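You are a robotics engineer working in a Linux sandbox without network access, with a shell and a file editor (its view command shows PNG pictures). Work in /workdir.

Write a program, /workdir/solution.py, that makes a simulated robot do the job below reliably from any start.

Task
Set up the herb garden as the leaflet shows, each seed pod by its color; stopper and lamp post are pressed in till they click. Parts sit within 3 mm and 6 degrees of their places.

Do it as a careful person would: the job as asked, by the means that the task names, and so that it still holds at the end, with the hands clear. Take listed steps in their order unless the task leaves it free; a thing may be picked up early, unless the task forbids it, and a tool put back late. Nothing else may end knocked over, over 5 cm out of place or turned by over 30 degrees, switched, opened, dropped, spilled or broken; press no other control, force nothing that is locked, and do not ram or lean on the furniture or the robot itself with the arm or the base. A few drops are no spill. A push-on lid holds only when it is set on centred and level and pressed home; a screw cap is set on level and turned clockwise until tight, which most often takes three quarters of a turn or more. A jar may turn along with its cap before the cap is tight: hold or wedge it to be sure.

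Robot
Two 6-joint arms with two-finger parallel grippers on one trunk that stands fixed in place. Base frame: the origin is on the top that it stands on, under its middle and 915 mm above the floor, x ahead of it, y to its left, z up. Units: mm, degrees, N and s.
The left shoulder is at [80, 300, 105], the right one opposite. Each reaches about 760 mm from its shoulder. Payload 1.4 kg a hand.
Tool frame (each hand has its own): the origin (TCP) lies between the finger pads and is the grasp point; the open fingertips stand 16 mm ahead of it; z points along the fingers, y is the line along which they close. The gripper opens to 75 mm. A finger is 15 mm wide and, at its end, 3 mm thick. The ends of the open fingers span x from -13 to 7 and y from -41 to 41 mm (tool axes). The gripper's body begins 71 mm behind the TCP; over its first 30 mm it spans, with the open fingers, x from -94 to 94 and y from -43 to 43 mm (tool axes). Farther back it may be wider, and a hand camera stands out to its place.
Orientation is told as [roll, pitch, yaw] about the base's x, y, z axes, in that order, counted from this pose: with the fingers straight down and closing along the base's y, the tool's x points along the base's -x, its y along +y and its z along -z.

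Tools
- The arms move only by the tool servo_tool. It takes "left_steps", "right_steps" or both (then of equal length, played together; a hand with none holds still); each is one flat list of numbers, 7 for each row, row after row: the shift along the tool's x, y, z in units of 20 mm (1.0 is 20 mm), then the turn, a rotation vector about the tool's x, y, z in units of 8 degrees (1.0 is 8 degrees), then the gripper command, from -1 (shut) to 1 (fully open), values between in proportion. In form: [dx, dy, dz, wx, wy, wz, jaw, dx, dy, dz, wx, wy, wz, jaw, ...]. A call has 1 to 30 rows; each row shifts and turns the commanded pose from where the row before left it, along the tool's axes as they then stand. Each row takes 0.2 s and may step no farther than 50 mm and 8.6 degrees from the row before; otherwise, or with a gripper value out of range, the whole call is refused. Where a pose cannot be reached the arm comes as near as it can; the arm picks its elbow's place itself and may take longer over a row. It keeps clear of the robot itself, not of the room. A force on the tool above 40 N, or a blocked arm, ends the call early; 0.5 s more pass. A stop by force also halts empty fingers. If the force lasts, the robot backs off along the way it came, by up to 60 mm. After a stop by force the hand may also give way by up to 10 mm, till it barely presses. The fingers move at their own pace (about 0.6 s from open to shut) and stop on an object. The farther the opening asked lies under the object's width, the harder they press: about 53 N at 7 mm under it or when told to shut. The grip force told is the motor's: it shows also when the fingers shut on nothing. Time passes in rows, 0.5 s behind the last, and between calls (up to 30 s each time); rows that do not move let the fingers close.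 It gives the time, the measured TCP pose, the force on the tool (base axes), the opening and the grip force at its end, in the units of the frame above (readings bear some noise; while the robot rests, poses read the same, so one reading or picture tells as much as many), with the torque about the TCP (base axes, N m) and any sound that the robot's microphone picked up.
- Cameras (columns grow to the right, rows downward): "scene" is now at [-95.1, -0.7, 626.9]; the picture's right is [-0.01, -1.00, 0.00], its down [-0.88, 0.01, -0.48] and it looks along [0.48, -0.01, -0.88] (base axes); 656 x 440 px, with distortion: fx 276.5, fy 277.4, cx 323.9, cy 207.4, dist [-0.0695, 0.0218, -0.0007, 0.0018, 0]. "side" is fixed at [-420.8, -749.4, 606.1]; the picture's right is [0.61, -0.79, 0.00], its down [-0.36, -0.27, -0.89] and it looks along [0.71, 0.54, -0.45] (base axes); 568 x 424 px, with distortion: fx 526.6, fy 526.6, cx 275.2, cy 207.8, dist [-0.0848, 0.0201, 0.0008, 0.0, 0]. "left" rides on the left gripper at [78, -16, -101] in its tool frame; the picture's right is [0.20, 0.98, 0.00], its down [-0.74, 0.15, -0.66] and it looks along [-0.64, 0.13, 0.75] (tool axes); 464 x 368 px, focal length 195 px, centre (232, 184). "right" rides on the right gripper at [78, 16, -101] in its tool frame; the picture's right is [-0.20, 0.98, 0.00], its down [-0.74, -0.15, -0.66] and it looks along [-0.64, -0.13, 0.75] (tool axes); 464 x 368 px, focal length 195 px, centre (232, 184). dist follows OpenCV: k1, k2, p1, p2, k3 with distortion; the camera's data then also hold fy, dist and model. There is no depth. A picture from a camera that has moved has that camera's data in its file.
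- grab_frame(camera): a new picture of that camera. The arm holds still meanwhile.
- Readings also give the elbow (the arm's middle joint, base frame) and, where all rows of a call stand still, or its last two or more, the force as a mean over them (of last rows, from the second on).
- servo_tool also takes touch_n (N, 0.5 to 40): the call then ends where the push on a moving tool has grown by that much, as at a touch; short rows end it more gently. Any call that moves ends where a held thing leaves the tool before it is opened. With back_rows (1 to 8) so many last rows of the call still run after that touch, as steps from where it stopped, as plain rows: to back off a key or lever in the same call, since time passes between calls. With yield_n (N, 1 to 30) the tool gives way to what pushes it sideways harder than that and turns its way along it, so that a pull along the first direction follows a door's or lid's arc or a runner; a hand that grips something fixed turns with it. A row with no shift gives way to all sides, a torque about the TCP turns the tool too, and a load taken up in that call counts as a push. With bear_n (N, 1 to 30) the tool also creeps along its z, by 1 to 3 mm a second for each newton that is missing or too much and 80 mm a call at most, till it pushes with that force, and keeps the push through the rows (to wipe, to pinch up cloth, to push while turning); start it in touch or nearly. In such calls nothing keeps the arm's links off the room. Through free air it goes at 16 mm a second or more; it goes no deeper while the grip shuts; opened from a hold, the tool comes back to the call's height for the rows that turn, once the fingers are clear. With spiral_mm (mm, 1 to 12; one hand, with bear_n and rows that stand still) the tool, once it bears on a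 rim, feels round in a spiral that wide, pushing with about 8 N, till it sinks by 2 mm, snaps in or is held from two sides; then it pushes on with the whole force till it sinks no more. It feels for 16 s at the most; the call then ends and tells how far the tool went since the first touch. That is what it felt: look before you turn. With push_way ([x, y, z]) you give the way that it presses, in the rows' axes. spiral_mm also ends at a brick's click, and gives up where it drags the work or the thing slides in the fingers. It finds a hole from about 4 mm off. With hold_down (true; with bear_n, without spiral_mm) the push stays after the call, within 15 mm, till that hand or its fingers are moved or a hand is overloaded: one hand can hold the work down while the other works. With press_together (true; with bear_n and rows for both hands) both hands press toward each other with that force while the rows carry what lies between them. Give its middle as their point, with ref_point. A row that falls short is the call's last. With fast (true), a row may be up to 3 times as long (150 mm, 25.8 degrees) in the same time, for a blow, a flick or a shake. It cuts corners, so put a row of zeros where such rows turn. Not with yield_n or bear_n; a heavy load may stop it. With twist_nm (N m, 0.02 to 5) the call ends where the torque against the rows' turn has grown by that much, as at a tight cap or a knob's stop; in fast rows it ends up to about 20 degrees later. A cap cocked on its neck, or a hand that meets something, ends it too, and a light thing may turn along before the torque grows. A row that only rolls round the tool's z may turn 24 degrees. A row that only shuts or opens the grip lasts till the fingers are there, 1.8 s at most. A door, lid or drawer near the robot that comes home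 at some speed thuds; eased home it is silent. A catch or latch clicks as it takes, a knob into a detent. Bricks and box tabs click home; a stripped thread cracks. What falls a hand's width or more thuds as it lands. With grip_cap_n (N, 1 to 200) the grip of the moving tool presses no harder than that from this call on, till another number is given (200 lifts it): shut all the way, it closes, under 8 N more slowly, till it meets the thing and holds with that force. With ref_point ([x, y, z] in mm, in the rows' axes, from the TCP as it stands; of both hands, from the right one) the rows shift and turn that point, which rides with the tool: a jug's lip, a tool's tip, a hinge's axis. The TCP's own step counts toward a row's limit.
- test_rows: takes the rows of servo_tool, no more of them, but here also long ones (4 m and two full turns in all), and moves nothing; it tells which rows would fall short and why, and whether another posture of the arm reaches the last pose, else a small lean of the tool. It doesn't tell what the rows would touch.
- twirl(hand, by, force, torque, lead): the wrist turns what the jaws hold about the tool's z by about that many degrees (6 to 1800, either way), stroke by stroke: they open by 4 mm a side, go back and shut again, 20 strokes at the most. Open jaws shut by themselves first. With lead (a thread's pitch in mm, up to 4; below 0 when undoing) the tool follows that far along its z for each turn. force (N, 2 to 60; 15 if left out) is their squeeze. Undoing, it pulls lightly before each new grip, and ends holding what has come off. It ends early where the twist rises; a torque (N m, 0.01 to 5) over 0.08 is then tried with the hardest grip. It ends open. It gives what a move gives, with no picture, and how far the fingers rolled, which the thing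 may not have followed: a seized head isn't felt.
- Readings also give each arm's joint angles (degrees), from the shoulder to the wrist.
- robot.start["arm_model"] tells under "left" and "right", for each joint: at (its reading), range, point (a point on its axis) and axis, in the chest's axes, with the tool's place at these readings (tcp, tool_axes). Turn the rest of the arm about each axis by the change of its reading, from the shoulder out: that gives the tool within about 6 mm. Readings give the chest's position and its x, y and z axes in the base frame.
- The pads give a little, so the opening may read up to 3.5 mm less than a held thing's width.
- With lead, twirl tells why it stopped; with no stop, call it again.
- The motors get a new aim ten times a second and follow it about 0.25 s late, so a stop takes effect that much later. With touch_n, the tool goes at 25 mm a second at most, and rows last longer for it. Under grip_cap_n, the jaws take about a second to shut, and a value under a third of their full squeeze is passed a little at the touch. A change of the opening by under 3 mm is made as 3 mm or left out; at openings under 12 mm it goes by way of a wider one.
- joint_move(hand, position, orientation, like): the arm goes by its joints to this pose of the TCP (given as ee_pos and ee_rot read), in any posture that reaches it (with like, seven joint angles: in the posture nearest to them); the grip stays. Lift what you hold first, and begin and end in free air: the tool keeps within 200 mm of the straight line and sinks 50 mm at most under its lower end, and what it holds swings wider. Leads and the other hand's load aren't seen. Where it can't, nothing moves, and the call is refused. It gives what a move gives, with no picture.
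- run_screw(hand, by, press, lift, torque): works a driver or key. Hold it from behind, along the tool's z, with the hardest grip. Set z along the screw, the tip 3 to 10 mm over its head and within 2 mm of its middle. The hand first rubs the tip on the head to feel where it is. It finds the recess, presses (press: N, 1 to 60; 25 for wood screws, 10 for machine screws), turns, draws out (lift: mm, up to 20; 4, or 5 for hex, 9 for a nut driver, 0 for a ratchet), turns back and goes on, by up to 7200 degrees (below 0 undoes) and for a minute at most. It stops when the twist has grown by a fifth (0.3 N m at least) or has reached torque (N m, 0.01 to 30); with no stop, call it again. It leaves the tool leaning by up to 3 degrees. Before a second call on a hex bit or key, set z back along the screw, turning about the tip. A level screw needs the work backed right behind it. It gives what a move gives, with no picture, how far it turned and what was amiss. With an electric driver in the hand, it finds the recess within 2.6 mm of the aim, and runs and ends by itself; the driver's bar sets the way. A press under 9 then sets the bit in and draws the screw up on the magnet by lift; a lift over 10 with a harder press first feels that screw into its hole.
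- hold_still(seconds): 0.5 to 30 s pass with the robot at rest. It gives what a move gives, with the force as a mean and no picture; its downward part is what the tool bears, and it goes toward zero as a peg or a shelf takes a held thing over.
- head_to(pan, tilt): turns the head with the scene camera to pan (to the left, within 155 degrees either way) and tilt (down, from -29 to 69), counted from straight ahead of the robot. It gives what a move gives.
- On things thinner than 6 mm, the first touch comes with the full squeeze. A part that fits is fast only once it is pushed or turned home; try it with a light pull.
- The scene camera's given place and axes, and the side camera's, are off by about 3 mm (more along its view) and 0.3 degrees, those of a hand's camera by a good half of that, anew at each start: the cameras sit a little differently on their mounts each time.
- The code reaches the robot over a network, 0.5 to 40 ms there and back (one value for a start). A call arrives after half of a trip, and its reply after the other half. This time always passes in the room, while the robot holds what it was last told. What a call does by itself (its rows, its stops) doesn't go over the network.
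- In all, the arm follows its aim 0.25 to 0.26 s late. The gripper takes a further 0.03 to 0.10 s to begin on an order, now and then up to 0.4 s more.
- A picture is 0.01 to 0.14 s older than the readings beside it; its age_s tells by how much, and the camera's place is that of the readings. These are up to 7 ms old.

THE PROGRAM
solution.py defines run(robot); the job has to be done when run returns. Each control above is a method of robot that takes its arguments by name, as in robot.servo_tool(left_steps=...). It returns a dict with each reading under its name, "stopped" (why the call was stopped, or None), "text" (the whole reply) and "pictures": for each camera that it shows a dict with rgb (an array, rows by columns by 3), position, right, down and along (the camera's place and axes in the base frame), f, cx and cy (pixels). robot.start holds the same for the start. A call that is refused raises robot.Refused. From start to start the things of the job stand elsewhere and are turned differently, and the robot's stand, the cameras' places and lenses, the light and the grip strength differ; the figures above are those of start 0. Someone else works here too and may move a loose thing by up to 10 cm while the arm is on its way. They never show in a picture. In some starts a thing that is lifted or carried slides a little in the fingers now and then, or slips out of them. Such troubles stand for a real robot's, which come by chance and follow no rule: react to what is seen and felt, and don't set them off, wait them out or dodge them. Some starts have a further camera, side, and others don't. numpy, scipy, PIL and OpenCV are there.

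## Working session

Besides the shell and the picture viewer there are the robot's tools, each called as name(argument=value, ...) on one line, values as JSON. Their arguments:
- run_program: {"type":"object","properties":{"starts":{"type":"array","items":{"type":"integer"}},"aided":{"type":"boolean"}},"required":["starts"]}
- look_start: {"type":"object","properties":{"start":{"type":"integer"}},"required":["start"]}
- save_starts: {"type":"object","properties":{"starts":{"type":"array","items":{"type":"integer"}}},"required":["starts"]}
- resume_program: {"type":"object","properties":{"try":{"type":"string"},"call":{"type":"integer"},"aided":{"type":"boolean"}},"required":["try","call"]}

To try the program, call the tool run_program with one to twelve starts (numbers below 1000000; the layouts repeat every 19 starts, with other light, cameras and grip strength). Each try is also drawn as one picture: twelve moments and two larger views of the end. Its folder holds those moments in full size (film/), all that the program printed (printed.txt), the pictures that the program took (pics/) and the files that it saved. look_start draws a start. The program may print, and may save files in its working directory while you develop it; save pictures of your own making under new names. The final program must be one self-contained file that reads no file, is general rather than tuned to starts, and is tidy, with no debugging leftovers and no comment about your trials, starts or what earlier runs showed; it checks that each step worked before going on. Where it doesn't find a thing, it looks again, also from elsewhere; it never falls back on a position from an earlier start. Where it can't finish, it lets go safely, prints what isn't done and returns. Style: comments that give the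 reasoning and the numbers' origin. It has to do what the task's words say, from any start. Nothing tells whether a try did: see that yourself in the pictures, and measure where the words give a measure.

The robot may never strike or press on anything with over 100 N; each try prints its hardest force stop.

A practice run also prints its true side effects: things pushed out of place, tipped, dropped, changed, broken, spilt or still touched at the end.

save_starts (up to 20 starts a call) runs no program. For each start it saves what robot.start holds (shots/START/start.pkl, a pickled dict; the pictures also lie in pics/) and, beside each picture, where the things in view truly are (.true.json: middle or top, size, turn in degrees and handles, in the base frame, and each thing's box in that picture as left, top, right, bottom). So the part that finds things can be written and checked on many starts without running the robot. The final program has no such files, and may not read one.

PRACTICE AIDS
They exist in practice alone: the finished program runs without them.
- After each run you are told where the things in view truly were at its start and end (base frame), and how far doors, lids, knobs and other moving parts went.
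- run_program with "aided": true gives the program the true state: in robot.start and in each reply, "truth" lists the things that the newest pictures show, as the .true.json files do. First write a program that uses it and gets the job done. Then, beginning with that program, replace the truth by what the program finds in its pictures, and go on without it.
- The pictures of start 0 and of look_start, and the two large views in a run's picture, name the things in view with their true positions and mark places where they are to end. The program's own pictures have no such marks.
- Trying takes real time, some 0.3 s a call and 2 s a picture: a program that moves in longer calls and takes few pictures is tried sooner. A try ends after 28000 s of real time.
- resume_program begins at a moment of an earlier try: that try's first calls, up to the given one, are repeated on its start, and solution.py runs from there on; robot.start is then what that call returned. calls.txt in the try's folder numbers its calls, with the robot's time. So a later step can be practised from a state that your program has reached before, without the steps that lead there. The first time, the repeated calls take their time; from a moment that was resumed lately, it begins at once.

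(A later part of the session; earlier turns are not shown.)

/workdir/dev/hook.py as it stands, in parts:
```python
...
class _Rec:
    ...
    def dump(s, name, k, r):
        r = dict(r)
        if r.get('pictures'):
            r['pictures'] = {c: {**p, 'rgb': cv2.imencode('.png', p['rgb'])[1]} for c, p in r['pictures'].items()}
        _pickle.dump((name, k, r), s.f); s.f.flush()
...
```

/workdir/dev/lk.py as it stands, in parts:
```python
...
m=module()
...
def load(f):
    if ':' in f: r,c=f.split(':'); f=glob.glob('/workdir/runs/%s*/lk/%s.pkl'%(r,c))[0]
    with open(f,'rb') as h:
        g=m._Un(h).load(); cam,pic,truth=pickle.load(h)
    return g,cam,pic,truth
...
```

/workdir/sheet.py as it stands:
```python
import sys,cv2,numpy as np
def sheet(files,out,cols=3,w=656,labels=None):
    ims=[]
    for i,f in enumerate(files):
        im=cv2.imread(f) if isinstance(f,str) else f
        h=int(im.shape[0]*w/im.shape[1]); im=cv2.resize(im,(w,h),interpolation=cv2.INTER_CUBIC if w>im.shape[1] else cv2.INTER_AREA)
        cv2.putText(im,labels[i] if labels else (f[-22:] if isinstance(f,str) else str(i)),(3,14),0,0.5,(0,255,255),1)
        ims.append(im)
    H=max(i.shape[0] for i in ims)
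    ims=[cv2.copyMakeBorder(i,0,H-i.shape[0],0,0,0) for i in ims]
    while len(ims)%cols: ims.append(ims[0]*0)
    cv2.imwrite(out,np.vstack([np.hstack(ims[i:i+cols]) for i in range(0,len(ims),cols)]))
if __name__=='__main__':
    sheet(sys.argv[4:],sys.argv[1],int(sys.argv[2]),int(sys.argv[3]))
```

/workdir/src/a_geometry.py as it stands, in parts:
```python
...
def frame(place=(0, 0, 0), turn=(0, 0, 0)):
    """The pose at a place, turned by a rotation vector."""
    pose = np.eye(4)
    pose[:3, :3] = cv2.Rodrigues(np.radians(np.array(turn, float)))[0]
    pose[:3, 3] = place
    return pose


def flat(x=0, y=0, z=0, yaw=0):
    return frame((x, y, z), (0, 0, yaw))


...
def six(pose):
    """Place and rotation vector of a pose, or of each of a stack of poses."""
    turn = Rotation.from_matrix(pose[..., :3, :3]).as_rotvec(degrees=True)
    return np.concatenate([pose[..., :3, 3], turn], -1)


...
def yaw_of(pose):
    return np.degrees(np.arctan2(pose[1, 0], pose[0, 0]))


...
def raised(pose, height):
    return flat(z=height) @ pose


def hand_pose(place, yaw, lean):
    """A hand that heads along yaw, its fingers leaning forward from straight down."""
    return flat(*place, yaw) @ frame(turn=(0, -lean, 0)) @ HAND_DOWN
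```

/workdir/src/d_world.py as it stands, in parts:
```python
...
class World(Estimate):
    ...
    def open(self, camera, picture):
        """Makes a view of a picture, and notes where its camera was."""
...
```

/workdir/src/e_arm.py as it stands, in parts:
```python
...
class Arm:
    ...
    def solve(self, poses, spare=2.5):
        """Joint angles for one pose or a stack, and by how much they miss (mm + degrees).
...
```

```bash
cd /workdir; cat src/g_job.py; cat dev/hook.py; cat dev/fix1.py
```

```text
# ------------------------------------------------------------------- the job

class Step(NamedTuple):
    """How one part is put in."""
    part: str
    side: str              # the hand on whose side it is laid out
    base: str              # the thing that takes it
    seat: tuple            # where its foot comes to rest in that thing
    entry: float           # how far above the seat it meets the rim
    hold: tuple            # where it is gripped: x, the fingertips' height, the top
    width: float           # between the fingers
    lean: float            # the hand's lean that suits it
    squeeze: float
    tilt: tuple = (0, 0)   # about its x and y, to dip a corner into the rim
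    slide: tuple = (0, 0, 0, 0)  # that corner's way to the walls: from, height, push outward and down
    click: bool = False


BACK_FIRST = 'purple', 'blue', 'green', 'red', 'yellow'
STEPS = [
    Step('pump', 'left', 'tank', (CRADLE_X, 0, TANK_FLOOR), 6.3, (-2, 16, 33.6), 39.5, 22, 40, (3, 3.5), (-3, 0, 1.3, 2)),
    Step('deck', 'left', 'tank', (0, 0, 66.7), 9.3, (9, 7, 23), 11, 15, 50, (2, 3.2), (-3, 4, 1.3, 0)),
    Step('dipstick', 'left', 'deck', (*DIPSTICK_HOLE, DECK_TOP - 50), 50, (0, 54, 66), 16, 10, 30),
    Step('stopper', 'left', 'deck', (*STOPPER_HOLE, DECK_TOP - 6.3), 6.3, (0, 14, 23), 16, 12, 50, click=True),
    *(Step(colour + ' pod', 'right', 'deck', (*POD_HOLES[colour], DECK_TOP - POD_RING), POD_RING,
           (0, 36, POD_TOP), 38, 18, 15) for colour in BACK_FIRST),
    *(Step('dome', 'right', colour + ' pod', (0, 0, POD_FLOOR), POD_TOP - POD_FLOOR, (0, 9, 20), 30, 18, 8)
      for colour in BACK_FIRST),
    Step('post', 'left', 'tank', (SOCKET_X, 0, 35), 40.5, (0, POST_TOP - 40, POST_TOP), 24, 40, 50, (6, 10), (-4, 0, 1.5, 2.5), True),
    Step('hood', 'right', 'post', (-SLEEVE_X, 0, POST_TOP - 30), 30, (48, 14, 26.3), 30, 35, 50, (-5, -8), (-3, 0, 1, 1.5))]
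GAP = 6  # between a finger and the part, before and after the grip


class Errand:
    """Takes one part to its seat."""

    def __init__(self, gardener, step):
        self.gardener, self.step, self.side, self.world = gardener, step, step.side, gardener.world
        self.arm, self.base = gardener.arms[step.side], self.world[step.base]
        parts = [thing for thing in self.world.things if thing.name == step.part and thing not in gardener.done]
        self.part = max(parts, key=lambda thing: (thing.located, thing.place[1]))
        self.nose = flat(SLEEVE_X if step.part == 'hood' else 0)  # the middle of the end that goes in
        self.clear = max(block.top for block in self.part.blocks) - step.hold[1] + 15  # lifts the fingers off it
        self.eyes = [self.side]
        self.grip = self.spin = self.width = None

    @property
    def hand(self):
        return self.gardener.hand(self.side)

    @property
    def seat(self):
        return self.base.pose @ flat(*self.step.seat)

    @property
    def offset(self):
        """The part's pose against its seat, taken at its nose."""
        self.world.follow_arms()
        seat = self.seat @ flat(yaw=yaw_of(inv(self.seat) @ self.part.pose) * self.part.round)
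        return six(inv(seat @ self.nose) @ self.part.pose @ self.nose)

    def glide(self, *goals, step, push=None):
        self.gardener.glide(self.side, goals, step, push)

    def look(self, *things):
        """Looks with the hand and any other eye. Returns whether one confirms these things."""
        return any([self.gardener.look(eye).confirms(*things) for eye in self.eyes])

    def plan(self):
        """Chooses the grip (the hand's pose in the part's frame) and the turn at the seat."""
        step, part, gardener = self.step, self.part, self.gardener
        x, tip, top = step.hold
        turns = np.arange(-90, 91, 15) if part.round else [0]
        points = gardener.body(self.side, step.width + 2 * GAP)[::2]
        options = []
        for lean in step.lean + np.arange(-10, 21, 5):
            # The middle of what the pads cover lies on the part's middle.
            sine, cosine = np.sin(np.radians(lean)), np.cos(np.radians(lean))
            pad = -1, 0, (8 * sine + 16 * cosine - (top - tip) / 2) / cosine
            grips = np.array([flat(yaw=turn) @ hand_pose((x, 0, (tip + top) / 2), 0, lean) @ inv(frame(pad)) for turn in turns])
            costs = []
            for pose, above, apart in ((part.pose, raised(part.pose, 30), [part]),
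                                       (self.seat, self.lined_up(min(step.entry, 40) + 20, 0, 1), [part, self.base] if step.base != 'tank' else [part])):
                strain = gardener.strain(self.side, np.array([pose @ grips, above @ grips])).max(0)
                costs.append(strain + (8 - gardener.clearance(pose @ grips, points, apart)).clip(0) ** 2 / 4)
            # A pod is not turned, so that its label reads from the front.
            for i, j in itertools.product(range(len(turns)), repeat=2):
                if i == j or 'pod' not in part.name:
                    options.append((costs[0][i] + costs[1][j] + abs(lean - step.lean) / 5, turns[j] - turns[i], grips[i]))
        cost, self.spin, self.grip = min(options, key=lambda option: option[0])
        note('   plan cost %.1f lean %d turn %d spin %d' % (cost, 180 - tilt_of(self.grip), wrap(yaw_of(self.grip) + 180), self.spin))

    def approach(self):
        """Goes over the part, and follows it if it has been moved."""
        part, gardener = self.part, self.gardener
        near = part.place if part.place.any() else self.world['mat' if self.side == 'left' else 'board'].place
        sightings = gardener.sightings(self.side, part, near)
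        while True:
            if part.located:
                self.plan()
                self.arm.set_jaw(self.step.width + 2 * GAP + 12)
                gardener.travel(self.side, raised(part.pose @ self.grip, self.clear + 30))
                self.world.loosen(part, spreads(1.5, .1, 0, 0 if part.round else 1))
                if self.look(part):
                    self.arm.set_jaw(self.step.width + 2 * GAP)
                    self.glide(raised(part.pose @ self.grip, self.clear - 7), step=5)
                    if self.look(part):
                        return
                    self.glide(raised(self.hand, 40), step=8)
            next(sightings)

    def pick(self):
        part, world, arm, step = self.part, self.world, self.arm, self.step
        self.approach()
        for _ in range(4):
            if length((self.hand - part.pose @ self.grip)[:3, 3]) > 2:
                self.glide(part.pose @ self.grip, step=3)
        arm.grip(0, grip_cap_n=step.squeeze)
        self.width = arm.width
        note('   width', arm.width)
        if abs(arm.width - step.width + 1) > 4:
            self.let_go()
            raise Trouble('the fingers missed it')
        # The closing fingers centre the part and square it up.
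        world.loosen(part, np.array([.4, 2, .1, .3, .3, 0 if part.round else 2]), inv(part.pose) @ flat(*part.place, yaw_of(self.hand)))
        self.square()
        self.look()
        world.attach(part, world.hands[self.side])
        note('   in hand', six(inv(part.local) @ inv(self.grip)), world.doubt(part, world.hands[self.side]))
        self.glide(raised(self.hand, 40), step=4)
        world.loosen(part, spreads(.15, .15, .2, .1))
        self.look()

    def square(self):
        """Takes in that the part lies midway between the pads, and flat against them."""
        grip = self.grip
        if self.part.round:
            grip = flat(yaw=yaw_of(inv(self.part.pose) @ self.hand) - yaw_of(grip)) @ grip
        spread = np.array([1e3, .3, 1e3, .4, 1e3, .4])
        self.world.constrain(self.part, self.world.hands[self.side], grip, np.eye(4), spread)

    def let_go(self):
        self.arm.grip(self.step.width + 2 * GAP)
        self.glide(raised(self.hand, self.clear), step=4)

    def lined_up(self, height, outward, tilt):
        """The part's pose over its seat, shifted and tipped away from the shoulder."""
        away = np.array([1, -SIGN[self.side]])
        aside = frame((*outward * away, height), (*tilt * np.array(self.step.tilt) * (-away[1], away[0]), 0))
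        return self.seat @ self.nose @ aside @ inv(self.nose)

    def over(self, height, outward=0, tilt=0):
        """The hand's pose that lines the part up."""
        return self.lined_up(height, outward, tilt) @ flat(yaw=self.spin) @ inv(self.part.local)

    def carry(self):
        """Takes the part over its seat, and follows the tank if that has been moved."""
        gardener, step, tank, other = self.gardener, self.step, self.world['tank'], OTHER[self.side]
        sightings = gardener.sightings(self.side, tank, tank.place)
        while True:
            hover = self.over(step.entry + 25, step.slide[0], 1)
            if step.part in ('post', 'hood'):
                # The holding hand cannot see these fits, so the other one comes to look.
                hulls = [hull for pose in (hover, self.over(0)) for hull in
                         self.world.robot_hulls(self.side, self.world.joints_for(self.side, pose)[0])]
                gardener.watch(other, raised(self.seat @ self.nose, step.entry)[:3, 3], 160, 30 if step.part == 'post' else 0, hulls)
                self.eyes = [self.side, other]
            gardener.travel(self.side, hover)
            self.world.loosen(tank, spreads(1, 0, 0, .3))
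            if self.look(*(thing for thing in self.world.known if tank in thing.lineage)):
                self.show('hover')
                return
            next(sightings)

    def show(self, tag):
        note('  ', tag, self.offset, 'sd', self.world.doubt(self.part, self.base), self.arm.force)

    def force(self, outward, down):
        """The wind-up that pushes the part's nose toward the far corner of its seat, and down."""
        way = self.seat[:3, :3] @ (outward, -SIGN[self.side] * outward, -down)
        return self.arm.wind_up((self.part.local @ self.nose)[:3, 3], way)

    def touched(self):
        """Admits that a touch may have shifted the tank, and the part in the pads."""
        self.world.loosen(self.world['tank'], spreads(1, 0, 0, .4))
        self.world.loosen(self.part, np.array([.2, 0, .2, .3, 1.5, .3]), inv(self.part.local))

    def enter(self):
        """Lowers the part into its rim. Returns whether it went in."""
        over, entry, (short, level, outward, down) = self.over, self.step.entry, self.step.slide
        depth = min(entry, 14) if any(self.step.tilt) else 6
        self.glide(over(entry + level + 10, short, 1), step=3)
        self.look()
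        self.show('seen')
        if any(self.step.tilt):
            self.glide(over(entry + level, short, 1), step=1.5, push=0)
            self.show('touch')
            self.glide(over(entry + level - .5, short, 1), step=.2, push=self.force(0, down))
            self.show('down')
            self.glide(over(entry + level - 1, 0, 1), step=.6, push=self.force(outward, down))
            self.show('slid')
            self.glide(over(entry - 2), over(entry - 4), step=1, push=self.force(outward, down))
            self.show('righted')
            if length(self.offset[:2]) > 15:
                return False
        self.glide(over(entry - depth), step=1.5, push=0)
        self.touched()
        self.show('sunk')
        if depth < 14:
            self.look()
        self.show('IN' if self.offset[2] < entry - depth / 2 else 'BLOCKED')
        if self.offset[2] > entry - depth / 2:
            return False
        self.world.constrain(self.part, self.base, self.nose, inv(self.base.pose) @ self.seat @ self.nose, spreads(1.5, 1e3, 1e3, 1e3))
        return True

    def lower(self):
        """Lowers the part a little at a time, so that a jam is met gently."""
        while self.offset[2] > .5:
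            goal = max(self.offset[2] - 10, -2)
            self.glide(self.over(goal), step=2, push=0)
            self.show('down')
            if goal < 0 or self.offset[2] > goal + 5:
                break

    def press(self):
        """Presses the part along its axis, harder each time, till it clicks."""
        for force in range(6, 37, 5):
            if not self.arm.clicked and length(self.offset[:2]) < 10:
                self.glide(self.hand, step=1, push=self.force(0, force))
                self.show('pressed')
        self.glide(self.over(0), self.over(0), step=1, push=0)
        return self.arm.clicked

    def insert(self):
        self.arm.clicked = False
        for _ in range(3):
            if self.enter():
                self.lower()
                pressed = not self.step.click or self.press()
                self.look()
                self.show('seated')
                if pressed and self.offset[2] < SEATED:
                    return
            self.glide(raised(self.hand, self.step.entry + 14 - self.offset[2]), step=3, push=0)
            self.touched()
            self.look()
        raise Trouble('it does not go in')

    def release(self):
        part, world = self.part, self.world
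        world.attach(part, self.base)
        self.let_go()
        world.loosen(part, spreads(1, 1.5, 1, 0 if part.round else 1))
        self.look()
        self.show('released')
        if part.name not in ('post', 'hood'):
            world.put(part, self.base, flat(*self.step.seat), spreads(.5, .3, .2, 0 if part.round else .4))

    def run(self):
        gardener, other = self.gardener, OTHER[self.side]
        if gardener.bearing(other) < -8:
            gardener.travel(other, gardener.around(other, 0, 230))
        if gardener.bearing(self.side) > 90:
            gardener.travel(self.side, gardener.around(self.side, 60, 260))
        self.pick()
        self.carry()
        self.insert()
        self.release()
        gardener.done.append(self.part)


SEATED = 20


def work(gardener):
    for step in STEPS[len(gardener.done):]:
        checkpoint(gardener)
        note('==', step.part, step.base)
        Errand(gardener, step).run()


def run(robot):
    gardener = Gardener(robot)
    gardener.survey()
    work(gardener)


# ---- development hook (not part of the final program)
import pickle as _pickle, time as _time, os as _os, traceback as _tb
np.set_printoptions(precision=1, suppress=True, linewidth=170)
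_out = None
def note(*a):
    print(*a, file=_out, flush=True)
class _Pk(_pickle.Pickler):
    def persistent_id(s, o):
        if o is REC: return 'robot'
        if isinstance(o, type) and o.__name__ in globals() and globals()[o.__name__] is o and o.__module__ == Gardener.__module__: return 'c:' + o.__name__
        if isinstance(o, Node) and 0: return None
        if type(o) is list and len(o) and type(o[0]) is Block: return 's:' + next(k for k, v in SHAPES.items() if v is o)
    def reducer_override(s, o):
        if type(o).__module__ == Gardener.__module__ and type(o).__name__ in ('Gardener', 'Arm', 'World', 'Node', 'Joints', 'Thing'):
            return object.__new__, (type(o),), o.__dict__
        return NotImplemented
class _Un(_pickle.Unpickler):
    def persistent_load(s, p): return REC if p == 'robot' else globals()[p[2:]] if p[0] == 'c' else SHAPES[p[2:]]
def checkpoint(g, tag=None):
    n = BASE + REC.n
    try:
        with open('state_%d.pkl' % n, 'wb') as f: _Pk(f).dump(g)
    except Exception as e: note('no checkpoint', e)
    note('## call', n, 't %.0f' % (_time.time() - T0))
    if STOP is not None and len(g.done) >= STOP: raise SystemExit
class _Rec:
    def __init__(s, robot):
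        s.r = robot; s.start = robot.start; s.Refused = robot.Refused; s.n = 0; s.truth = None
        s.f = open('log.pkl', 'wb'); s.dump('start', {}, robot.start)
    def dump(s, name, k, r):
        r = dict(r)
        if r.get('pictures'):
            r['pictures'] = {c: {**p, 'rgb': cv2.imencode('.png', p['rgb'])[1]} for c, p in r['pictures'].items()}
        _pickle.dump((name, k, r), s.f); s.f.flush()
    def __getattr__(s, name):
        def call(**k):
            s.n += 1
            r = getattr(s.r, name)(**k); s.dump(name, k, r); s.last = r
            if name == 'grab_frame': s.truth = r.get('truth'); s.tn = s.n
            extra = [l for l in r['text'].split('\n') if not l.startswith(('t:', 'left_', 'right_', 'chest', 'head pan', 'left joints', 'right joints')) and l]
            if extra and name != 'grab_frame': note('      text:', ' | '.join(extra)[:400])
            return r
        return call
_look = Gardener.look
def _seen(g, camera, *a, **k):
    n = BASE + REC.n + 1; _os.makedirs('lk', exist_ok=True)
    with open('lk/%d.pkl' % n, 'wb') as f: _Pk(f).dump(g)
    v = _look(g, camera, *a, **k)
    with open('lk/%d.pkl' % n, 'ab') as f: _pickle.dump((camera, REC.last['pictures'][camera], REC.truth), f)
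    note('   look %d %s' % (n, camera), ' '.join('%s %.2f' % (t.name.split()[0], s) for t, (s, w) in v.fits.items() if s < .25 and w > 25 or t.parent in g.world.hands.values()), '| all %.2f' % (sum(s * w for s, w in v.fits.values()) / max(1, sum(w for s, w in v.fits.values()))))
    im = cv2.resize(v.rgb[:, :, ::-1], None, fx=3, fy=3, interpolation=cv2.INTER_CUBIC)
    for t in g.world.known:
        for u in g.world.outline(v, t).pixels: cv2.circle(im, tuple(np.round(((u + .5) * 3 - .5) * 16).astype(int)), 14, (255, 0, 255), -1, cv2.LINE_AA, 4)
    _os.makedirs('ov', exist_ok=True); cv2.imwrite('ov/%d.jpg' % n, im if camera == 'scene' else im[::-1, ::-1])
    return v
Gardener.look = _seen
_run = run
def run(robot):
    global _out, REC, T0, BASE
    _out = open('out.txt', 'w'); REC = _Rec(robot); T0 = _time.time(); c = _time.process_time(); BASE = 0
    try:
        if RESUME:
            BASE = int(RESUME.split('_')[-1][:-4]); g = _Un(open(RESUME, 'rb')).load()
            globals().get('FIX', id)(g)
            work(g)
        else: _run(REC)
    except SystemExit: pass
    except Exception: note(_tb.format_exc()); print(_tb.format_exc()[-400:])
    finally: print('calls', REC.n, 'real %.0f cpu %.0f' % (_time.time() - T0, _time.process_time() - c))

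def _show(e, tag):
    extra = ''
    if REC.truth and REC.n == REC.tn:
        t = [x for x in REC.truth if e.part.name.split()[-1] in x['name']]
        t = min(t, key=lambda x: length(np.array(x['centre']) - e.part.place), default=None)
        if t: extra = 'TRUE %s z%d t%d y%d' % (t['centre'][:2], t['foot_top_z'][0], t['tilt'], t['yaw'] + 90)
    note('  ', tag, e.offset, e.arm.force, extra)
Errand.show = _show

def FIX(g):
    for a in g.arms.values(): a.clicked = False
    w = g.world; w.put(w['post'], w['mat'], flat(*STANDS['post'], TRAY_TOP), spreads(.5, .3, .5, 1))
_enter = Errand.enter
def _rep(e):
    for i in range(3):
        ok = _enter(e); e.look(); e.show('CHECK %s' % ok)
        e.glide(raised(e.hand, e.step.entry + 14 - e.offset[2]), step=3, push=0); e.touched(); e.look()
    return _enter(e)
Errand.enter = _rep
```

```bash
cd /workdir; cat dev/o.sh dev/crop.py dev/lk.py dev/see.py dev/t7.py dev/sub.py; ls shots
```

```text
#!/bin/bash
# o.sh RUN [extra grep -v pattern]
grep -v "spot\|glide\|travel${2:+\\|$2}" /workdir/runs/$1*/out.txt | sed 's/sd \[[^]]*\]//; s/  */ /g' | cut -c1-150
import sys,cv2,glob
sys.path[:0]=['/workdir']
from sheet import sheet
# crop.py RUN cols width x0,y0,x1,y1(in 0..1) calls...
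d=glob.glob('/workdir/runs/'+sys.argv[1]+'*')[0];b=[float(v) for v in sys.argv[4].split(',')];ims=[]
for c in sys.argv[5:]:
    im=cv2.imread('%s/ov/%s.jpg'%(d,c));H,W=im.shape[:2];ims.append(im[int(b[1]*H):int(b[3]*H),int(b[0]*W):int(b[2]*W)])
sheet(ims,'/workdir/v/a.png',int(sys.argv[2]),int(sys.argv[3]),sys.argv[5:])
# loads today's sources and the dumped looks
import sys,glob,pickle,types,re,numpy as np,cv2
def module():
    src=''.join(open(f).read() for f in sorted(glob.glob('/workdir/src/[a-z]_*.py')))+open('/workdir/dev/hook.py').read()
    m=types.ModuleType('<run_path>'); sys.modules['<run_path>']=m; exec(compile(src,'src','exec'),m.__dict__); m.REC=None; m._out=sys.stdout
    return m
m=module()
def files(run): return sorted(glob.glob('/workdir/runs/%s*/lk/*.pkl'%run),key=lambda f:(f.split('/')[3],int(f.split('/')[-1][:-4])))
def load(f):
    if ':' in f: r,c=f.split(':'); f=glob.glob('/workdir/runs/%s*/lk/%s.pkl'%(r,c))[0]
    with open(f,'rb') as h:
        g=m._Un(h).load(); cam,pic,truth=pickle.load(h)
    return g,cam,pic,truth
def overlay(g,v,k=3):
    im=cv2.resize(v.rgb[:,:,::-1],None,fx=k,fy=k,interpolation=cv2.INTER_CUBIC)
    for t in g.world.known:
        for u in g.world.outline(v,t).pixels: cv2.circle(im,tuple(np.round(((u+.5)*k-.5)*16).astype(int)),14,(255,0,255),-1,cv2.LINE_AA,4)
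    return im if v.name=='scene' else im[::-1,::-1].copy()
# see.py cols width RUN:CALL... : observe again with today's code
from lk import *
sys.path.insert(0,'/workdir');from sheet import sheet
ims=[]
for f in sys.argv[3:]:
    g,cam,pic,_=load(f);w=g.world;v=w.open(cam,pic);w.observe(v)
    print(f,' '.join('%s %.2f/%d'%(t.name.split()[0],*s) for t,s in v.fits.items()));ims.append(overlay(g,v))
sheet(ims,'/workdir/v/a.png',int(sys.argv[1]),int(sys.argv[2]),sys.argv[3:])
from lk import *
for f in files(sys.argv[1])[:int(sys.argv[2])]:
    g,cam,pic,truth=load(f)
    if cam!='left':continue
    w=g.world;w.observe(w.open(cam,pic))
    t=[x for x in truth if 'post' in x['name']]
    p=w['post'].pose
    print(f[-8:],cam,t and (t[0]['centre'],t[0]['foot_top_z'],t[0]['tilt'],t[0]['yaw']),m.at(p,(0,0,95)),m.at(p,(0,0,0)),'%.1f %.1f'%(m.tilt_of(p),m.yaw_of(p)),m.at(w['tank'].pose,(82.3,0,75.4)))
def sub(f,*pairs):
    f='/workdir/'+f;s=open(f).read()
    for a,b in zip(pairs[::2],pairs[1::2]):
        assert a in s,a
        s=s.replace(a,b)
    open(f,'w').write(s)
0
1
10
1001
11
12
123456
13
14
15
16
17
18
19
2
2002
3
3003
38
4
40004
5
50005
6
60006
7
700007
8
800008
9
900009
```

View /workdir/start0/pics/000_scene.png

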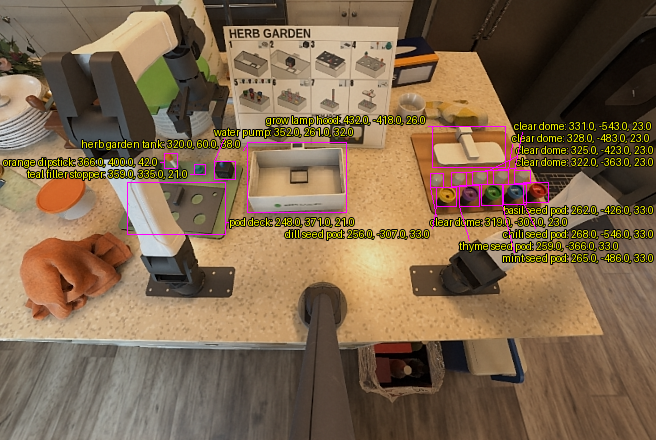

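```bash
cd /workdir; cat runs/026_start0/out.txt | cut -c1-200 | head -80; ls runs/026_start0 runs/026_start0/film
```

```text
## call 441 t 0
== post tank
   travel right [ 290.  -299.9  300. ] room 18 at 150 [-6.1 -0.3 -4.2 -0.1 -1.5 -0.2]
   plan cost 3.8 lean 54 turn 0 spin 0
   travel left [380.7 471.6 254.5] room 18 at 0 [ 2.5 -0.8  0.5  0.   0.2 -0.2]
   look 444 left  | all 0.62
   glide [-2.5  0.4 -0.7 -0.  -0.4  0.2] [1.6 4.2 2.8]
   look 446 left  | all 0.64
   glide [-3.4  0.1 -1.1 -0.1 -0.4  0.3] [1.6 3.4 2.3]
   glide [-0.9  1.2  0.4 -0.2 -0.   0. ] [-0.6  0.4  2.2]
   width 22.3
   look 451 left  | all 0.58
   in hand [-1.   1.2  0.4  0.4  0.9 -0. ] [2.2 0.7 1.3 0.2 0.5 0.4]
   glide [ 3.  -0.4  2.1  0.3  0.4 -0.4] [-3.4 -3.1 -4.6]
   look 453 left post 0.64 | all 0.64
   watch cost 17.5 room 41 range 292
   travel right [ 381.8 -105.4  175.2] room 18 at 0 [ 1.7 -1.5  2.  -0.2  0.6  0.1]
   travel left [421.9  50.7 257.8] room 18 at 0 [-2.3 -2.2 -1.9  0.2 -0.1 -0.1]
   look 456 left post 0.59 | all 0.59
   look 457 right post 0.44 | all 0.52
   hover [-5.1  9.6 65.   6.5 10.5  1.4] [-4.3  6.4 -7.2] TRUE [399.0, 53.0] z103 t12 y0
   glide [ 3.4 -2.2  4.5 -0.3  0.7  0.3] [ 5.3 -5.7  4.8]
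   look 459 left post 0.61 | all 0.61
   look 460 right post 0.46 | all 0.51
   seen [-4.   6.4 45.5  6.9 10.7  0.2] [ 5.3 -5.7  4.8] TRUE [399.0, 47.0] z82 t12 y-2
   glide [ 2.8  1.3  1.5 -0.4  0.7  0.5] [ 5.  -4.6  4.3]
   touch [-6.7  7.6 38.2  6.7 10.7  0. ] [ 5.  -4.6  4.3] 
   glide [ 3.7  1.4  1.3 -0.3  0.4  0.4] [ 2.1 -2.5  3.3]
   down [-7.   7.1 37.1  6.5 10.4 -0. ] [ 2.1 -2.5  3.3] 
   glide [-4.8 -8.1  4.8  0.8 -1.  -1.8] [-3.7  5.1 -4.5]
   slid [  9.4 -13.7  37.4   4.1   9.    0.5] [-3.7  5.1 -4.5] 
   glide [ -4.1 -13.8   5.4   1.7  -1.   -2.8] [ 3.5 -3.7  2.9]
   righted [  9.5 -23.2  36.7  -3.3  -1.    0.2] [ 3.5 -3.7  2.9] 
   look 466 left post 0.60 | all 0.60
   look 467 right post 0.42 | all 0.50
   CHECK False [  7.6 -20.6  36.   -2.8  -0.6   0.3] [ 3.5 -3.7  2.9] TRUE [392.0, 37.0] z74 t3 y-1
   glide [ 0.8 -0.8  1.2  0.1 -0.1 -0.2] [-2.4  3.9 -4.4]
   look 469 left post 0.63 | all 0.63
   look 470 right post 0.45 | all 0.52
   glide [ 1.3 -3.  -1.7  0.4 -0.5 -0.1] [-5.2  4.5 -6.1]
   look 472 left post 0.65 | all 0.65
   look 473 right post 0.46 | all 0.52
   seen [-5.   1.4 49.7  5.9  9.6 -0.2] [-5.2  4.5 -6.1] TRUE [396.0, 43.0] z87 t11 y-2
   glide [ 1.6 -1.3  1.3  0.   0.1 -0.1] [ 4.  -6.2  4.6]
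   touch [-4.6  2.7 38.4  5.9 10.1  0. ] [ 4.  -6.2  4.6] 
   glide [ 0.9  0.6 -0.1 -0.1  0.3  0.3] [ 1.6 -2.4  0.7]
   down [-5.6  5.6 39.8  6.3 10.3 -0.1] [ 1.6 -2.4  0.7] 
   glide [ -7.3 -10.2   5.5   1.2  -1.5  -2.2] [-5.   5.6 -5.4]
   slid [ 12.9 -17.5  38.1   3.5   8.5   0.5] [-5.   5.6 -5.4] 
   glide [ -3.3 -14.2   6.2   1.9  -0.9  -2.4] [ 4.1 -3.3  3. ]
   righted [  9.3 -23.   35.6  -3.1  -0.9  -0.2] [ 4.1 -3.3  3. ] 
   look 479 left post 0.59 | all 0.59
   look 480 right post 0.43 | all 0.50
   CHECK False [  5.8 -20.4  34.1  -2.4   0.1  -0.1] [ 4.1 -3.3  3. ] TRUE [391.0, 37.0] z73 t3 y-1
   glide [ 1.6 -1.4  2.8 -0.1  0.1  0.1] [-2.7  3.9 -4.4]
   look 482 left post 0.64 | all 0.64
   look 483 right post 0.45 | all 0.51
   glide [-1.4 -2.5  0.1  0.1 -0.3  0.1] [-4.9  4.6 -6.1]
   look 485 left post 0.63 | all 0.63
   look 486 right post 0.48 | all 0.51
   seen [-2.2  2.5 51.9  6.2  9.9 -0.2] [-4.9  4.6 -6.1] TRUE [399.0, 44.0] z88 t11 y-1
   glide [ 0.7 -0.6  1.1 -0.   0.1  0.3] [ 4.5 -5.   5. ]
   touch [-4.   4.2 39.4  6.2 10.1 -0.2] [ 4.5 -5.   5. ] 
   glide [ 0.9  0.   0.9 -0.   0.   0.2] [ 3.1 -3.9  5.7]
   down [-4.1  4.5 38.9  6.1 10.  -0.1] [ 3.1 -3.9  5.7] 
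   glide [-3.8 -7.9  4.9  0.6 -0.8 -2.4] [-4.3  4.6 -4. ]
   slid [  8.2 -14.6  36.9   3.7   9.2   1. ] [-4.3  4.6 -4. ] 
   glide [ -2.7 -13.8   5.7   2.1  -1.1  -2.7] [ 3.7 -4.1  3.1]
   righted [  9.1 -23.6  35.6  -3.4  -1.1  -0.1] [ 3.7 -4.1  3.1] 
   look 492 left post 0.61 | all 0.61
   look 493 right post 0.43 | all 0.50
   CHECK False [  5.8 -22.2  33.6  -3.1  -0.2  -0.1] [ 3.7 -4.1  3.1] TRUE [391.0, 36.0] z72 t4 y-1
   glide [ 0.4 -1.4  1.9 -0.   0.1  0.1] [-3.1  4.  -5.2]
   look 495 left post 0.63 | all 0.63
   look 496 right post 0.44 | all 0.51
   glide [-0.7 -1.9  1.7  0.3 -0.1 -0.4] [-4.5  3.8 -4.8]
   look 498 left post 0.65 | all 0.65
   look 499 right post 0.45 | all 0.51
   seen [-2.5  1.8 49.1  5.7 10.   0.1] [-4.5  3.8 -4.8] TRUE [399.0, 44.0] z87 t11 y-1
   glide [ 0.9 -1.1  2.  -0.  -0.1 -0.1] [ 4.5 -4.6  4.3]
runs/026_start0:
calls.txt
film
film.png
lk
log.pkl
out.txt
ov
pics
printed.txt
solution.py
state_441.pkl

runs/026_start0/film:
00_862s.png
01_909s.png
02_909s.png
03_958s.png
04_1011s.png
05_1011s.png
06_1069s.png
07_1069s.png
08_1125s.png
09_1187s.png
10_1187s.png
11_1207s.png
```

```bash
cd /workdir; python dev/crop.py 026 2 800 0,0,1,1 456 457 459 460
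```

```text
(no output)
```

View /workdir/v/a.png

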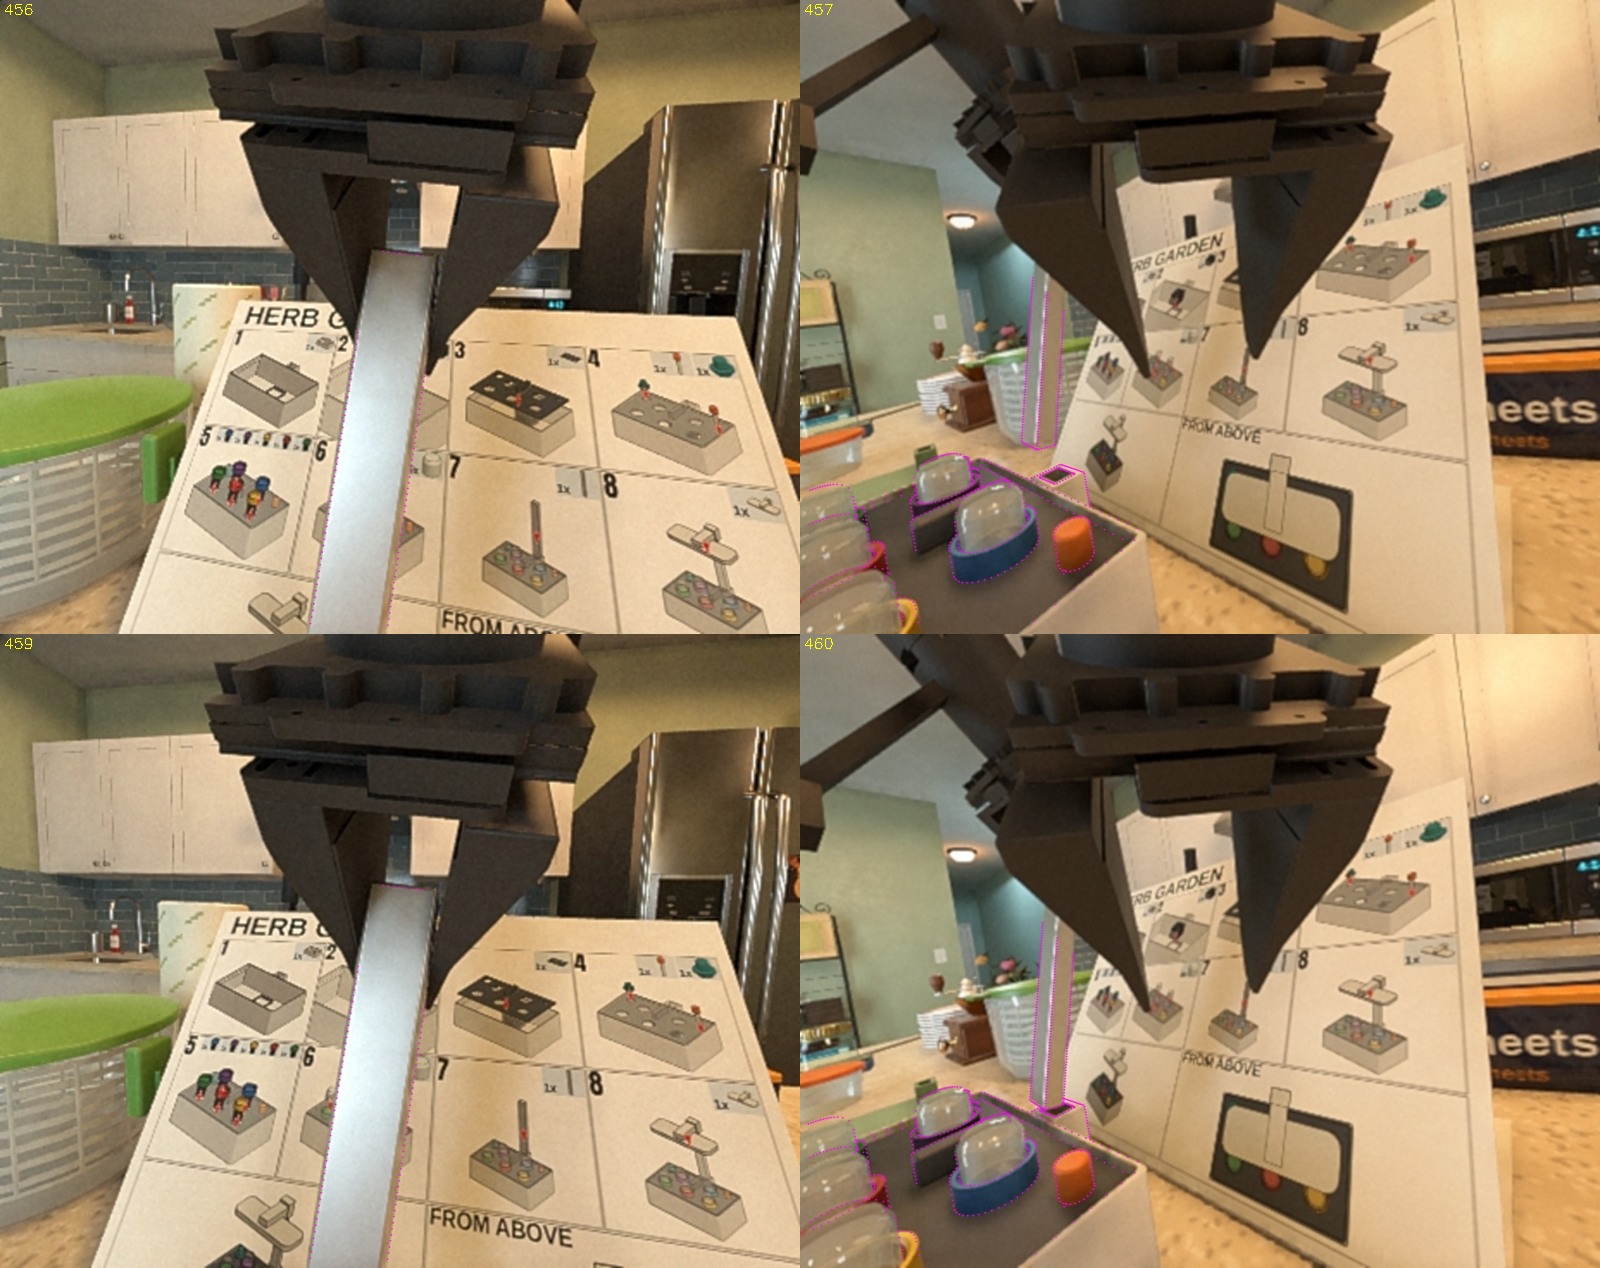

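```bash
cd /workdir/dev; cat > t8.py <<'EOF'
from lk import *
import json
g,cam,pic,truth=load('026:444');w=g.world
L=[]
for s in range(19):
    T=[]
    for f in glob.glob('/workdir/shots/%d/pics/*.true.json'%s):
        d=json.load(open(f)); T+= d if isinstance(d,list) else d.get('things',d)
    tk=[t for t in T if 'tank' in t['name']][0]; dk=[t for t in T if 'deck' in t['name']][0]
    tank=m.flat(*tk['centre'][:2],0,tk['yaw']+90)@m.flat(-12.5); deck=m.flat(*dk['centre'][:2],9,dk['yaw']+90)
    L.append((tank,deck@m.flat(114,110)))
    print(s,m.six(tank)[[0,1,5]],m.six(L[-1][1])[[0,1,5]])
pickle.dump(L,open('lay.pkl','wb'))
a=g.arms['left'];print(a.limits)
for h in (125,140,160):
  for lean in (20,25,30,35,40,45,50):
    r=[]
    for tank,post in L:
        gr=m.hand_pose((0,0,h),0,lean)
        P=np.array([post@gr,m.raised(post,30)@gr,tank@m.flat(82.3,0,35)@gr,tank@m.flat(82.3,0,86)@gr,tank@m.flat(82.3,0,86)@m.frame(turn=(4,6,0))@gr])
        j,miss=a.solve(P,spare=-20)
        r.append(np.minimum(j-a.limits[0],a.limits[1]-j).min(1))
    print(h,lean,np.min(r,0),np.median(r,0))
EOF
python t8.py
```

```text
0 [307.5  59.6   2. ] [372.9 468.5  -6. ]
1 [302.5  49.4  -2. ] [375.1 459.    1. ]
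2 [292.7  39.4 -11. ] [349.9 454.2 -11. ]
3 [309.7  36.8  10. ] [349.4 461.8  -4. ]
4 [301.5  45.    0. ] [378.9 460.   -1. ]
5 [295.2  31.1 -19. ] [370.1 467.9   2. ]
6 [294.5  50.7  -3. ] [379.2 463.6  -5. ]
7 [322.5  35.4  -2. ] [381.2 449.1  -8. ]
8 [301.9  33.  -14. ] [342.1 448.    1. ]
9 [277.8   9.8  35. ] [375.4 455.8  -4. ]
10 [293.5  53.2  -1. ] [383. 449.   0.]
11 [311.6  39.3  -6. ] [362.2 447.1  -8. ]
12 [261.6  45.7  -8. ] [376.9 462.   -1. ]
13 [245.5  48.1  -5. ] [391.2 467.6  -5. ]
14 [306.8  36.2  13. ] [383.4 454.4 -18. ]
15 [308.8  34.6 -12. ] [366.1 464.9   2. ]
16 [292.5  48.2  -1. ] [327.9 460.   -1. ]
17 [317.5  43.1   4. ] [377.6 469.9  -3. ]
18 [285.6  47.5  -7. ] [359.2 454.6  -5. ]
[[-148.  -88.    2.  -88.    2. -118.]
 [ 173.  118.  175.   88.  178.  118.]]
125 20 [ 22.9  15.8   3.5 -14.  -20. ] [ 26.5  19.6  14.3  -2.5 -18.7]
125 25 [ 27.5  20.5   4.5 -10.  -20. ] [ 31.7  24.9  21.    6.8 -14.9]
125 30 [ 32.1  25.2   5.3  -8.8 -19.6] [37.  30.1 27.4 14.2 -4.4]
125 35 [ 36.8  30.    5.9  -7.9 -17. ] [42.8 35.9 33.6 21.2  6.5]
125 40 [ 41.6  34.8   6.2  -7.2 -14.9] [48.8 42.  39.8 27.7 14.8]
125 45 [ 46.7  39.9   6.2  -7.  -13.2] [54.5 48.1 46.4 34.4 22.5]
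125 50 [ 46.1  45.2   5.7  -7.2 -11.9] [51.4 54.  53.8 42.  29.8]
140 20 [ 19.4  12.2  -0.5 -19.5 -20. ] [ 23.1  16.   10.2 -10.1 -19.2]
140 25 [ 24.   16.9   0.6 -15.5 -20. ] [ 28.3  21.4  17.1   1.5 -17.3]
140 30 [ 28.7  21.7   1.5 -14.  -20. ] [ 33.5  26.7  23.7   9.7 -13.1]
140 35 [ 33.4  26.5   2.1 -12.8 -20. ] [39.4 32.5 30.  17.2  0.3]
140 40 [ 38.2  31.4   2.5 -11.9 -20. ] [45.4 38.6 36.3 24.   9.9]
140 45 [ 43.3  36.4   2.5 -11.5 -19.2] [51.5 44.8 43.  30.7 18.3]
140 50 [ 48.1  41.8   2.1 -11.5 -17.2] [54.5 50.7 50.4 38.4 25.9]
160 20 [ 14.6   7.   -6.2 -20.  -20. ] [ 18.4  11.2   3.4 -16.3 -19.3]
160 25 [ 19.4  12.   -5.  -20.  -20. ] [ 23.7  16.6  11.6  -9.9 -17.8]
160 30 [ 24.1  16.9  -4.  -20.  -20. ] [ 29.   22.   18.6   2.7 -16.2]
160 35 [ 28.8  21.8  -3.2 -20.  -20. ] [ 34.8  27.8  25.2  11.2 -11.9]
160 40 [ 33.7  26.8  -2.7 -19.5 -20. ] [40.9 34.  31.6 18.6  1.8]
160 45 [ 38.7  31.9  -2.6 -18.5 -20. ] [47.  40.3 38.3 25.7 11.9]
160 50 [ 44.1  37.3  -2.9 -18.1 -20. ] [52.9 46.3 45.8 33.4 20.5]
```

```bash
cd /workdir/runs; for d in 008* 009* 02[0-6]*; do echo $d $(stat -c %y $d/solution.py | cut -c12-19) $(stat -c %y $d/log.pkl 2>/dev/null | cut -c12-19) $(stat -c %y $d/film.png | cut -c12-19) $(tail -1 $d/printed.txt | cut -c1-60); done; nproc; free -g | head -2; ps aux --sort=-%cpu | head -5 | cut -c1-200
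```

```text
008_start1 20:39:47 20:40:21 00:00:00 calls 20 real 33 cpu 0
008_start40004 20:39:46 20:40:21 00:00:00 calls 20 real 33 cpu 0
008_start900009 20:39:47 20:40:21 00:00:00 calls 20 real 33 cpu 0
009_start1 20:41:54 20:43:06 00:00:00 calls 55 real 70 cpu 0
009_start40004 20:41:55 20:43:06 00:00:00 calls 55 real 69 cpu 1
009_start60006 20:41:55 20:43:05 00:00:00 calls 55 real 68 cpu 1
009_start900009 20:41:54 20:43:06 00:00:00 calls 55 real 70 cpu 1
020_start0 22:15:28 22:30:03 00:00:00 calls 188 real 513 cpu 28
021_start0 22:37:37 22:51:57 00:00:00 calls 157 real 580 cpu 26
022_start0 22:54:29 23:03:25 00:00:00 calls 120 real 536 cpu 18
023_start0 23:05:06 23:11:48 00:00:00 calls 102 real 401 cpu 16
024_start0 23:13:20 23:23:32 00:00:00 calls 139 real 611 cpu 22
025_start0 23:24:54 23:29:19 00:00:00 calls 57 real 265 cpu 10
026_start0 23:32:20 23:43:19 00:00:00 calls 166 real 658 cpu 26
2
               total        used        free      shared  buff/cache   available
Mem:               3           0           3           0           0           3
USER       PID %CPU %MEM    VSZ   RSS TTY      STAT START   TIME COMMAND
agent     4625  3.4  0.0   5828  3104 ?        S    23:46   0:00 bash /dev/fd/3
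root      3757  0.2  0.0      0     0 ?        I    22:42   0:09 [kdamond.0]
root         1  0.2  0.3  65160 13332 ?        S<Ll 19:14   0:39 /process_api --firecracker-init --addr 0.0.0.0:2024 --max-ws-buffer-size 32768 --block-local-connections --log-vsock-port 5002 --contro
```

```bash
cd /workdir/dev; cat > t9.py <<'EOF'
from lk import *
import json
g,cam,pic,truth=load('026:444');w=g.world
L=pickle.load(open('lay.pkl','rb'))
def spare(a,P):
    j,miss=a.solve(np.array(P),spare=-30)
    s=np.minimum(j-a.limits[0],a.limits[1]-j)
    return s.min(),s.min(0).argmin()
a=g.arms['left'];b=g.arms['right']
print('post: hover +6, (h,lean)')
for i,(tank,post) in enumerate(L):
    o='%2d %4.0f '%(i,m.yaw_of(tank))
    for h,lean,turn in ((125,25,0),(125,30,0),(125,35,0),(115,40,0),(100,55,0),(125,30,-90)):
        gr=m.flat(yaw=turn)@m.hand_pose((0,0,h),0,lean)
        o+=' %4.0f/%d'%spare(a,[tank@m.flat(82.3,0,82)@gr])
    o+='  pick %4.0f/%d'%spare(a,[m.raised(post,30)@m.flat(yaw=90)@m.hand_pose((0,0,125),0,30)])
    o+=' | hood'
    for arm in (b,a):
      for x,lean in ((48,35),(48,45),(80,45)):
        o+=' %4.0f/%d'%spare(arm,[tank@m.flat(82.3-104.8,0,231)@m.hand_pose((x,0,20),0,lean)])
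    print(o)
EOF
python t9.py
```

```text
post: hover +6, (h,lean)
 0    2     8/3   15/3   22/3   31/3   49/4    6/3  pick   19/3 | hood  -13/3    5/3    4/3    8/3   20/3   22/3
 1   -2     8/3   15/3   22/3   32/3   51/4    4/3  pick   13/3 | hood  -19/3    3/3    3/3   10/3   22/3   24/3
 2  -11     9/3   17/3   25/3   35/3   56/4   -1/3  pick   22/3 | hood  -17/3   -9/3   -7/3   13/3   26/3   28/3
 3   10     2/3    9/3   15/3   23/3   43/4   11/3  pick   18/3 | hood    0/3   19/3   19/3    0/3   10/3   13/3
 4    0     7/3   14/3   21/3   30/3   49/4    6/3  pick   14/3 | hood  -14/3    6/3    7/3    8/3   19/3   22/3
 5  -19     9/3   18/3   26/3   37/3   62/4  -11/3  pick   14/3 | hood  -21/3  -26/3  -21/3   16/3   30/3   31/3
 6   -3     9/3   16/3   23/3   32/3   51/4    5/3  pick   17/3 | hood  -20/3    0/3    1/3   10/3   22/3   24/3
 7   -2     3/3   12/3   20/3   30/3   52/4   -1/3  pick   18/3 | hood  -11/3    7/3    7/3    8/3   22/3   23/3
 8  -14     8/3   17/3   25/3   35/3   59/4   -7/3  pick   15/3 | hood  -19/3  -12/3   -9/3   14/3   28/3   29/3
 9   35    -9/3   -8/3   -7/3   -3/3   -1/3   24/3  pick   16/3 | hood   18/3   34/3   34/3  -30/3  -30/3  -26/3
10   -1     9/3   16/3   22/3   31/3   50/4    7/3  pick   13/3 | hood  -18/3    3/3    3/3    9/3   20/3   23/3
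11   -6     6/3   15/3   23/3   33/3   54/4   -1/3  pick   19/3 | hood  -20/3   -0/3    1/3   11/3   24/3   26/3
12   -8    11/3   17/3   24/3   33/3   51/4    7/3  pick   15/3 | hood  -23/3   -8/3   -5/3   11/3   21/3   24/3
13   -5    11/3   17/3   22/3   30/3   47/4   10/3  pick   17/3 | hood  -18/3   -6/3   -2/3    8/3   17/3   21/3
14   13     2/3    8/3   13/3   21/3   41/4   14/3  pick   24/3 | hood    3/3   22/3   21/3   -3/3    6/3   10/3
15  -12     7/3   16/3   24/3   35/3   58/4   -7/3  pick   14/3 | hood  -24/3   -9/3   -7/3   14/3   28/3   29/3
16   -1     8/3   15/3   22/3   31/3   49/4    7/3  pick   18/3 | hood  -15/3    4/3    5/3    9/3   20/3   22/3
17    4     4/3   12/3   19/3   28/3   47/4    6/3  pick   17/3 | hood  -11/3   12/3   12/3    6/3   17/3   20/3
18   -7    10/3   17/3   24/3   33/3   53/4    4/3  pick   18/3 | hood  -23/3   -6/3   -3/3   12/3   23/3   26/3
```

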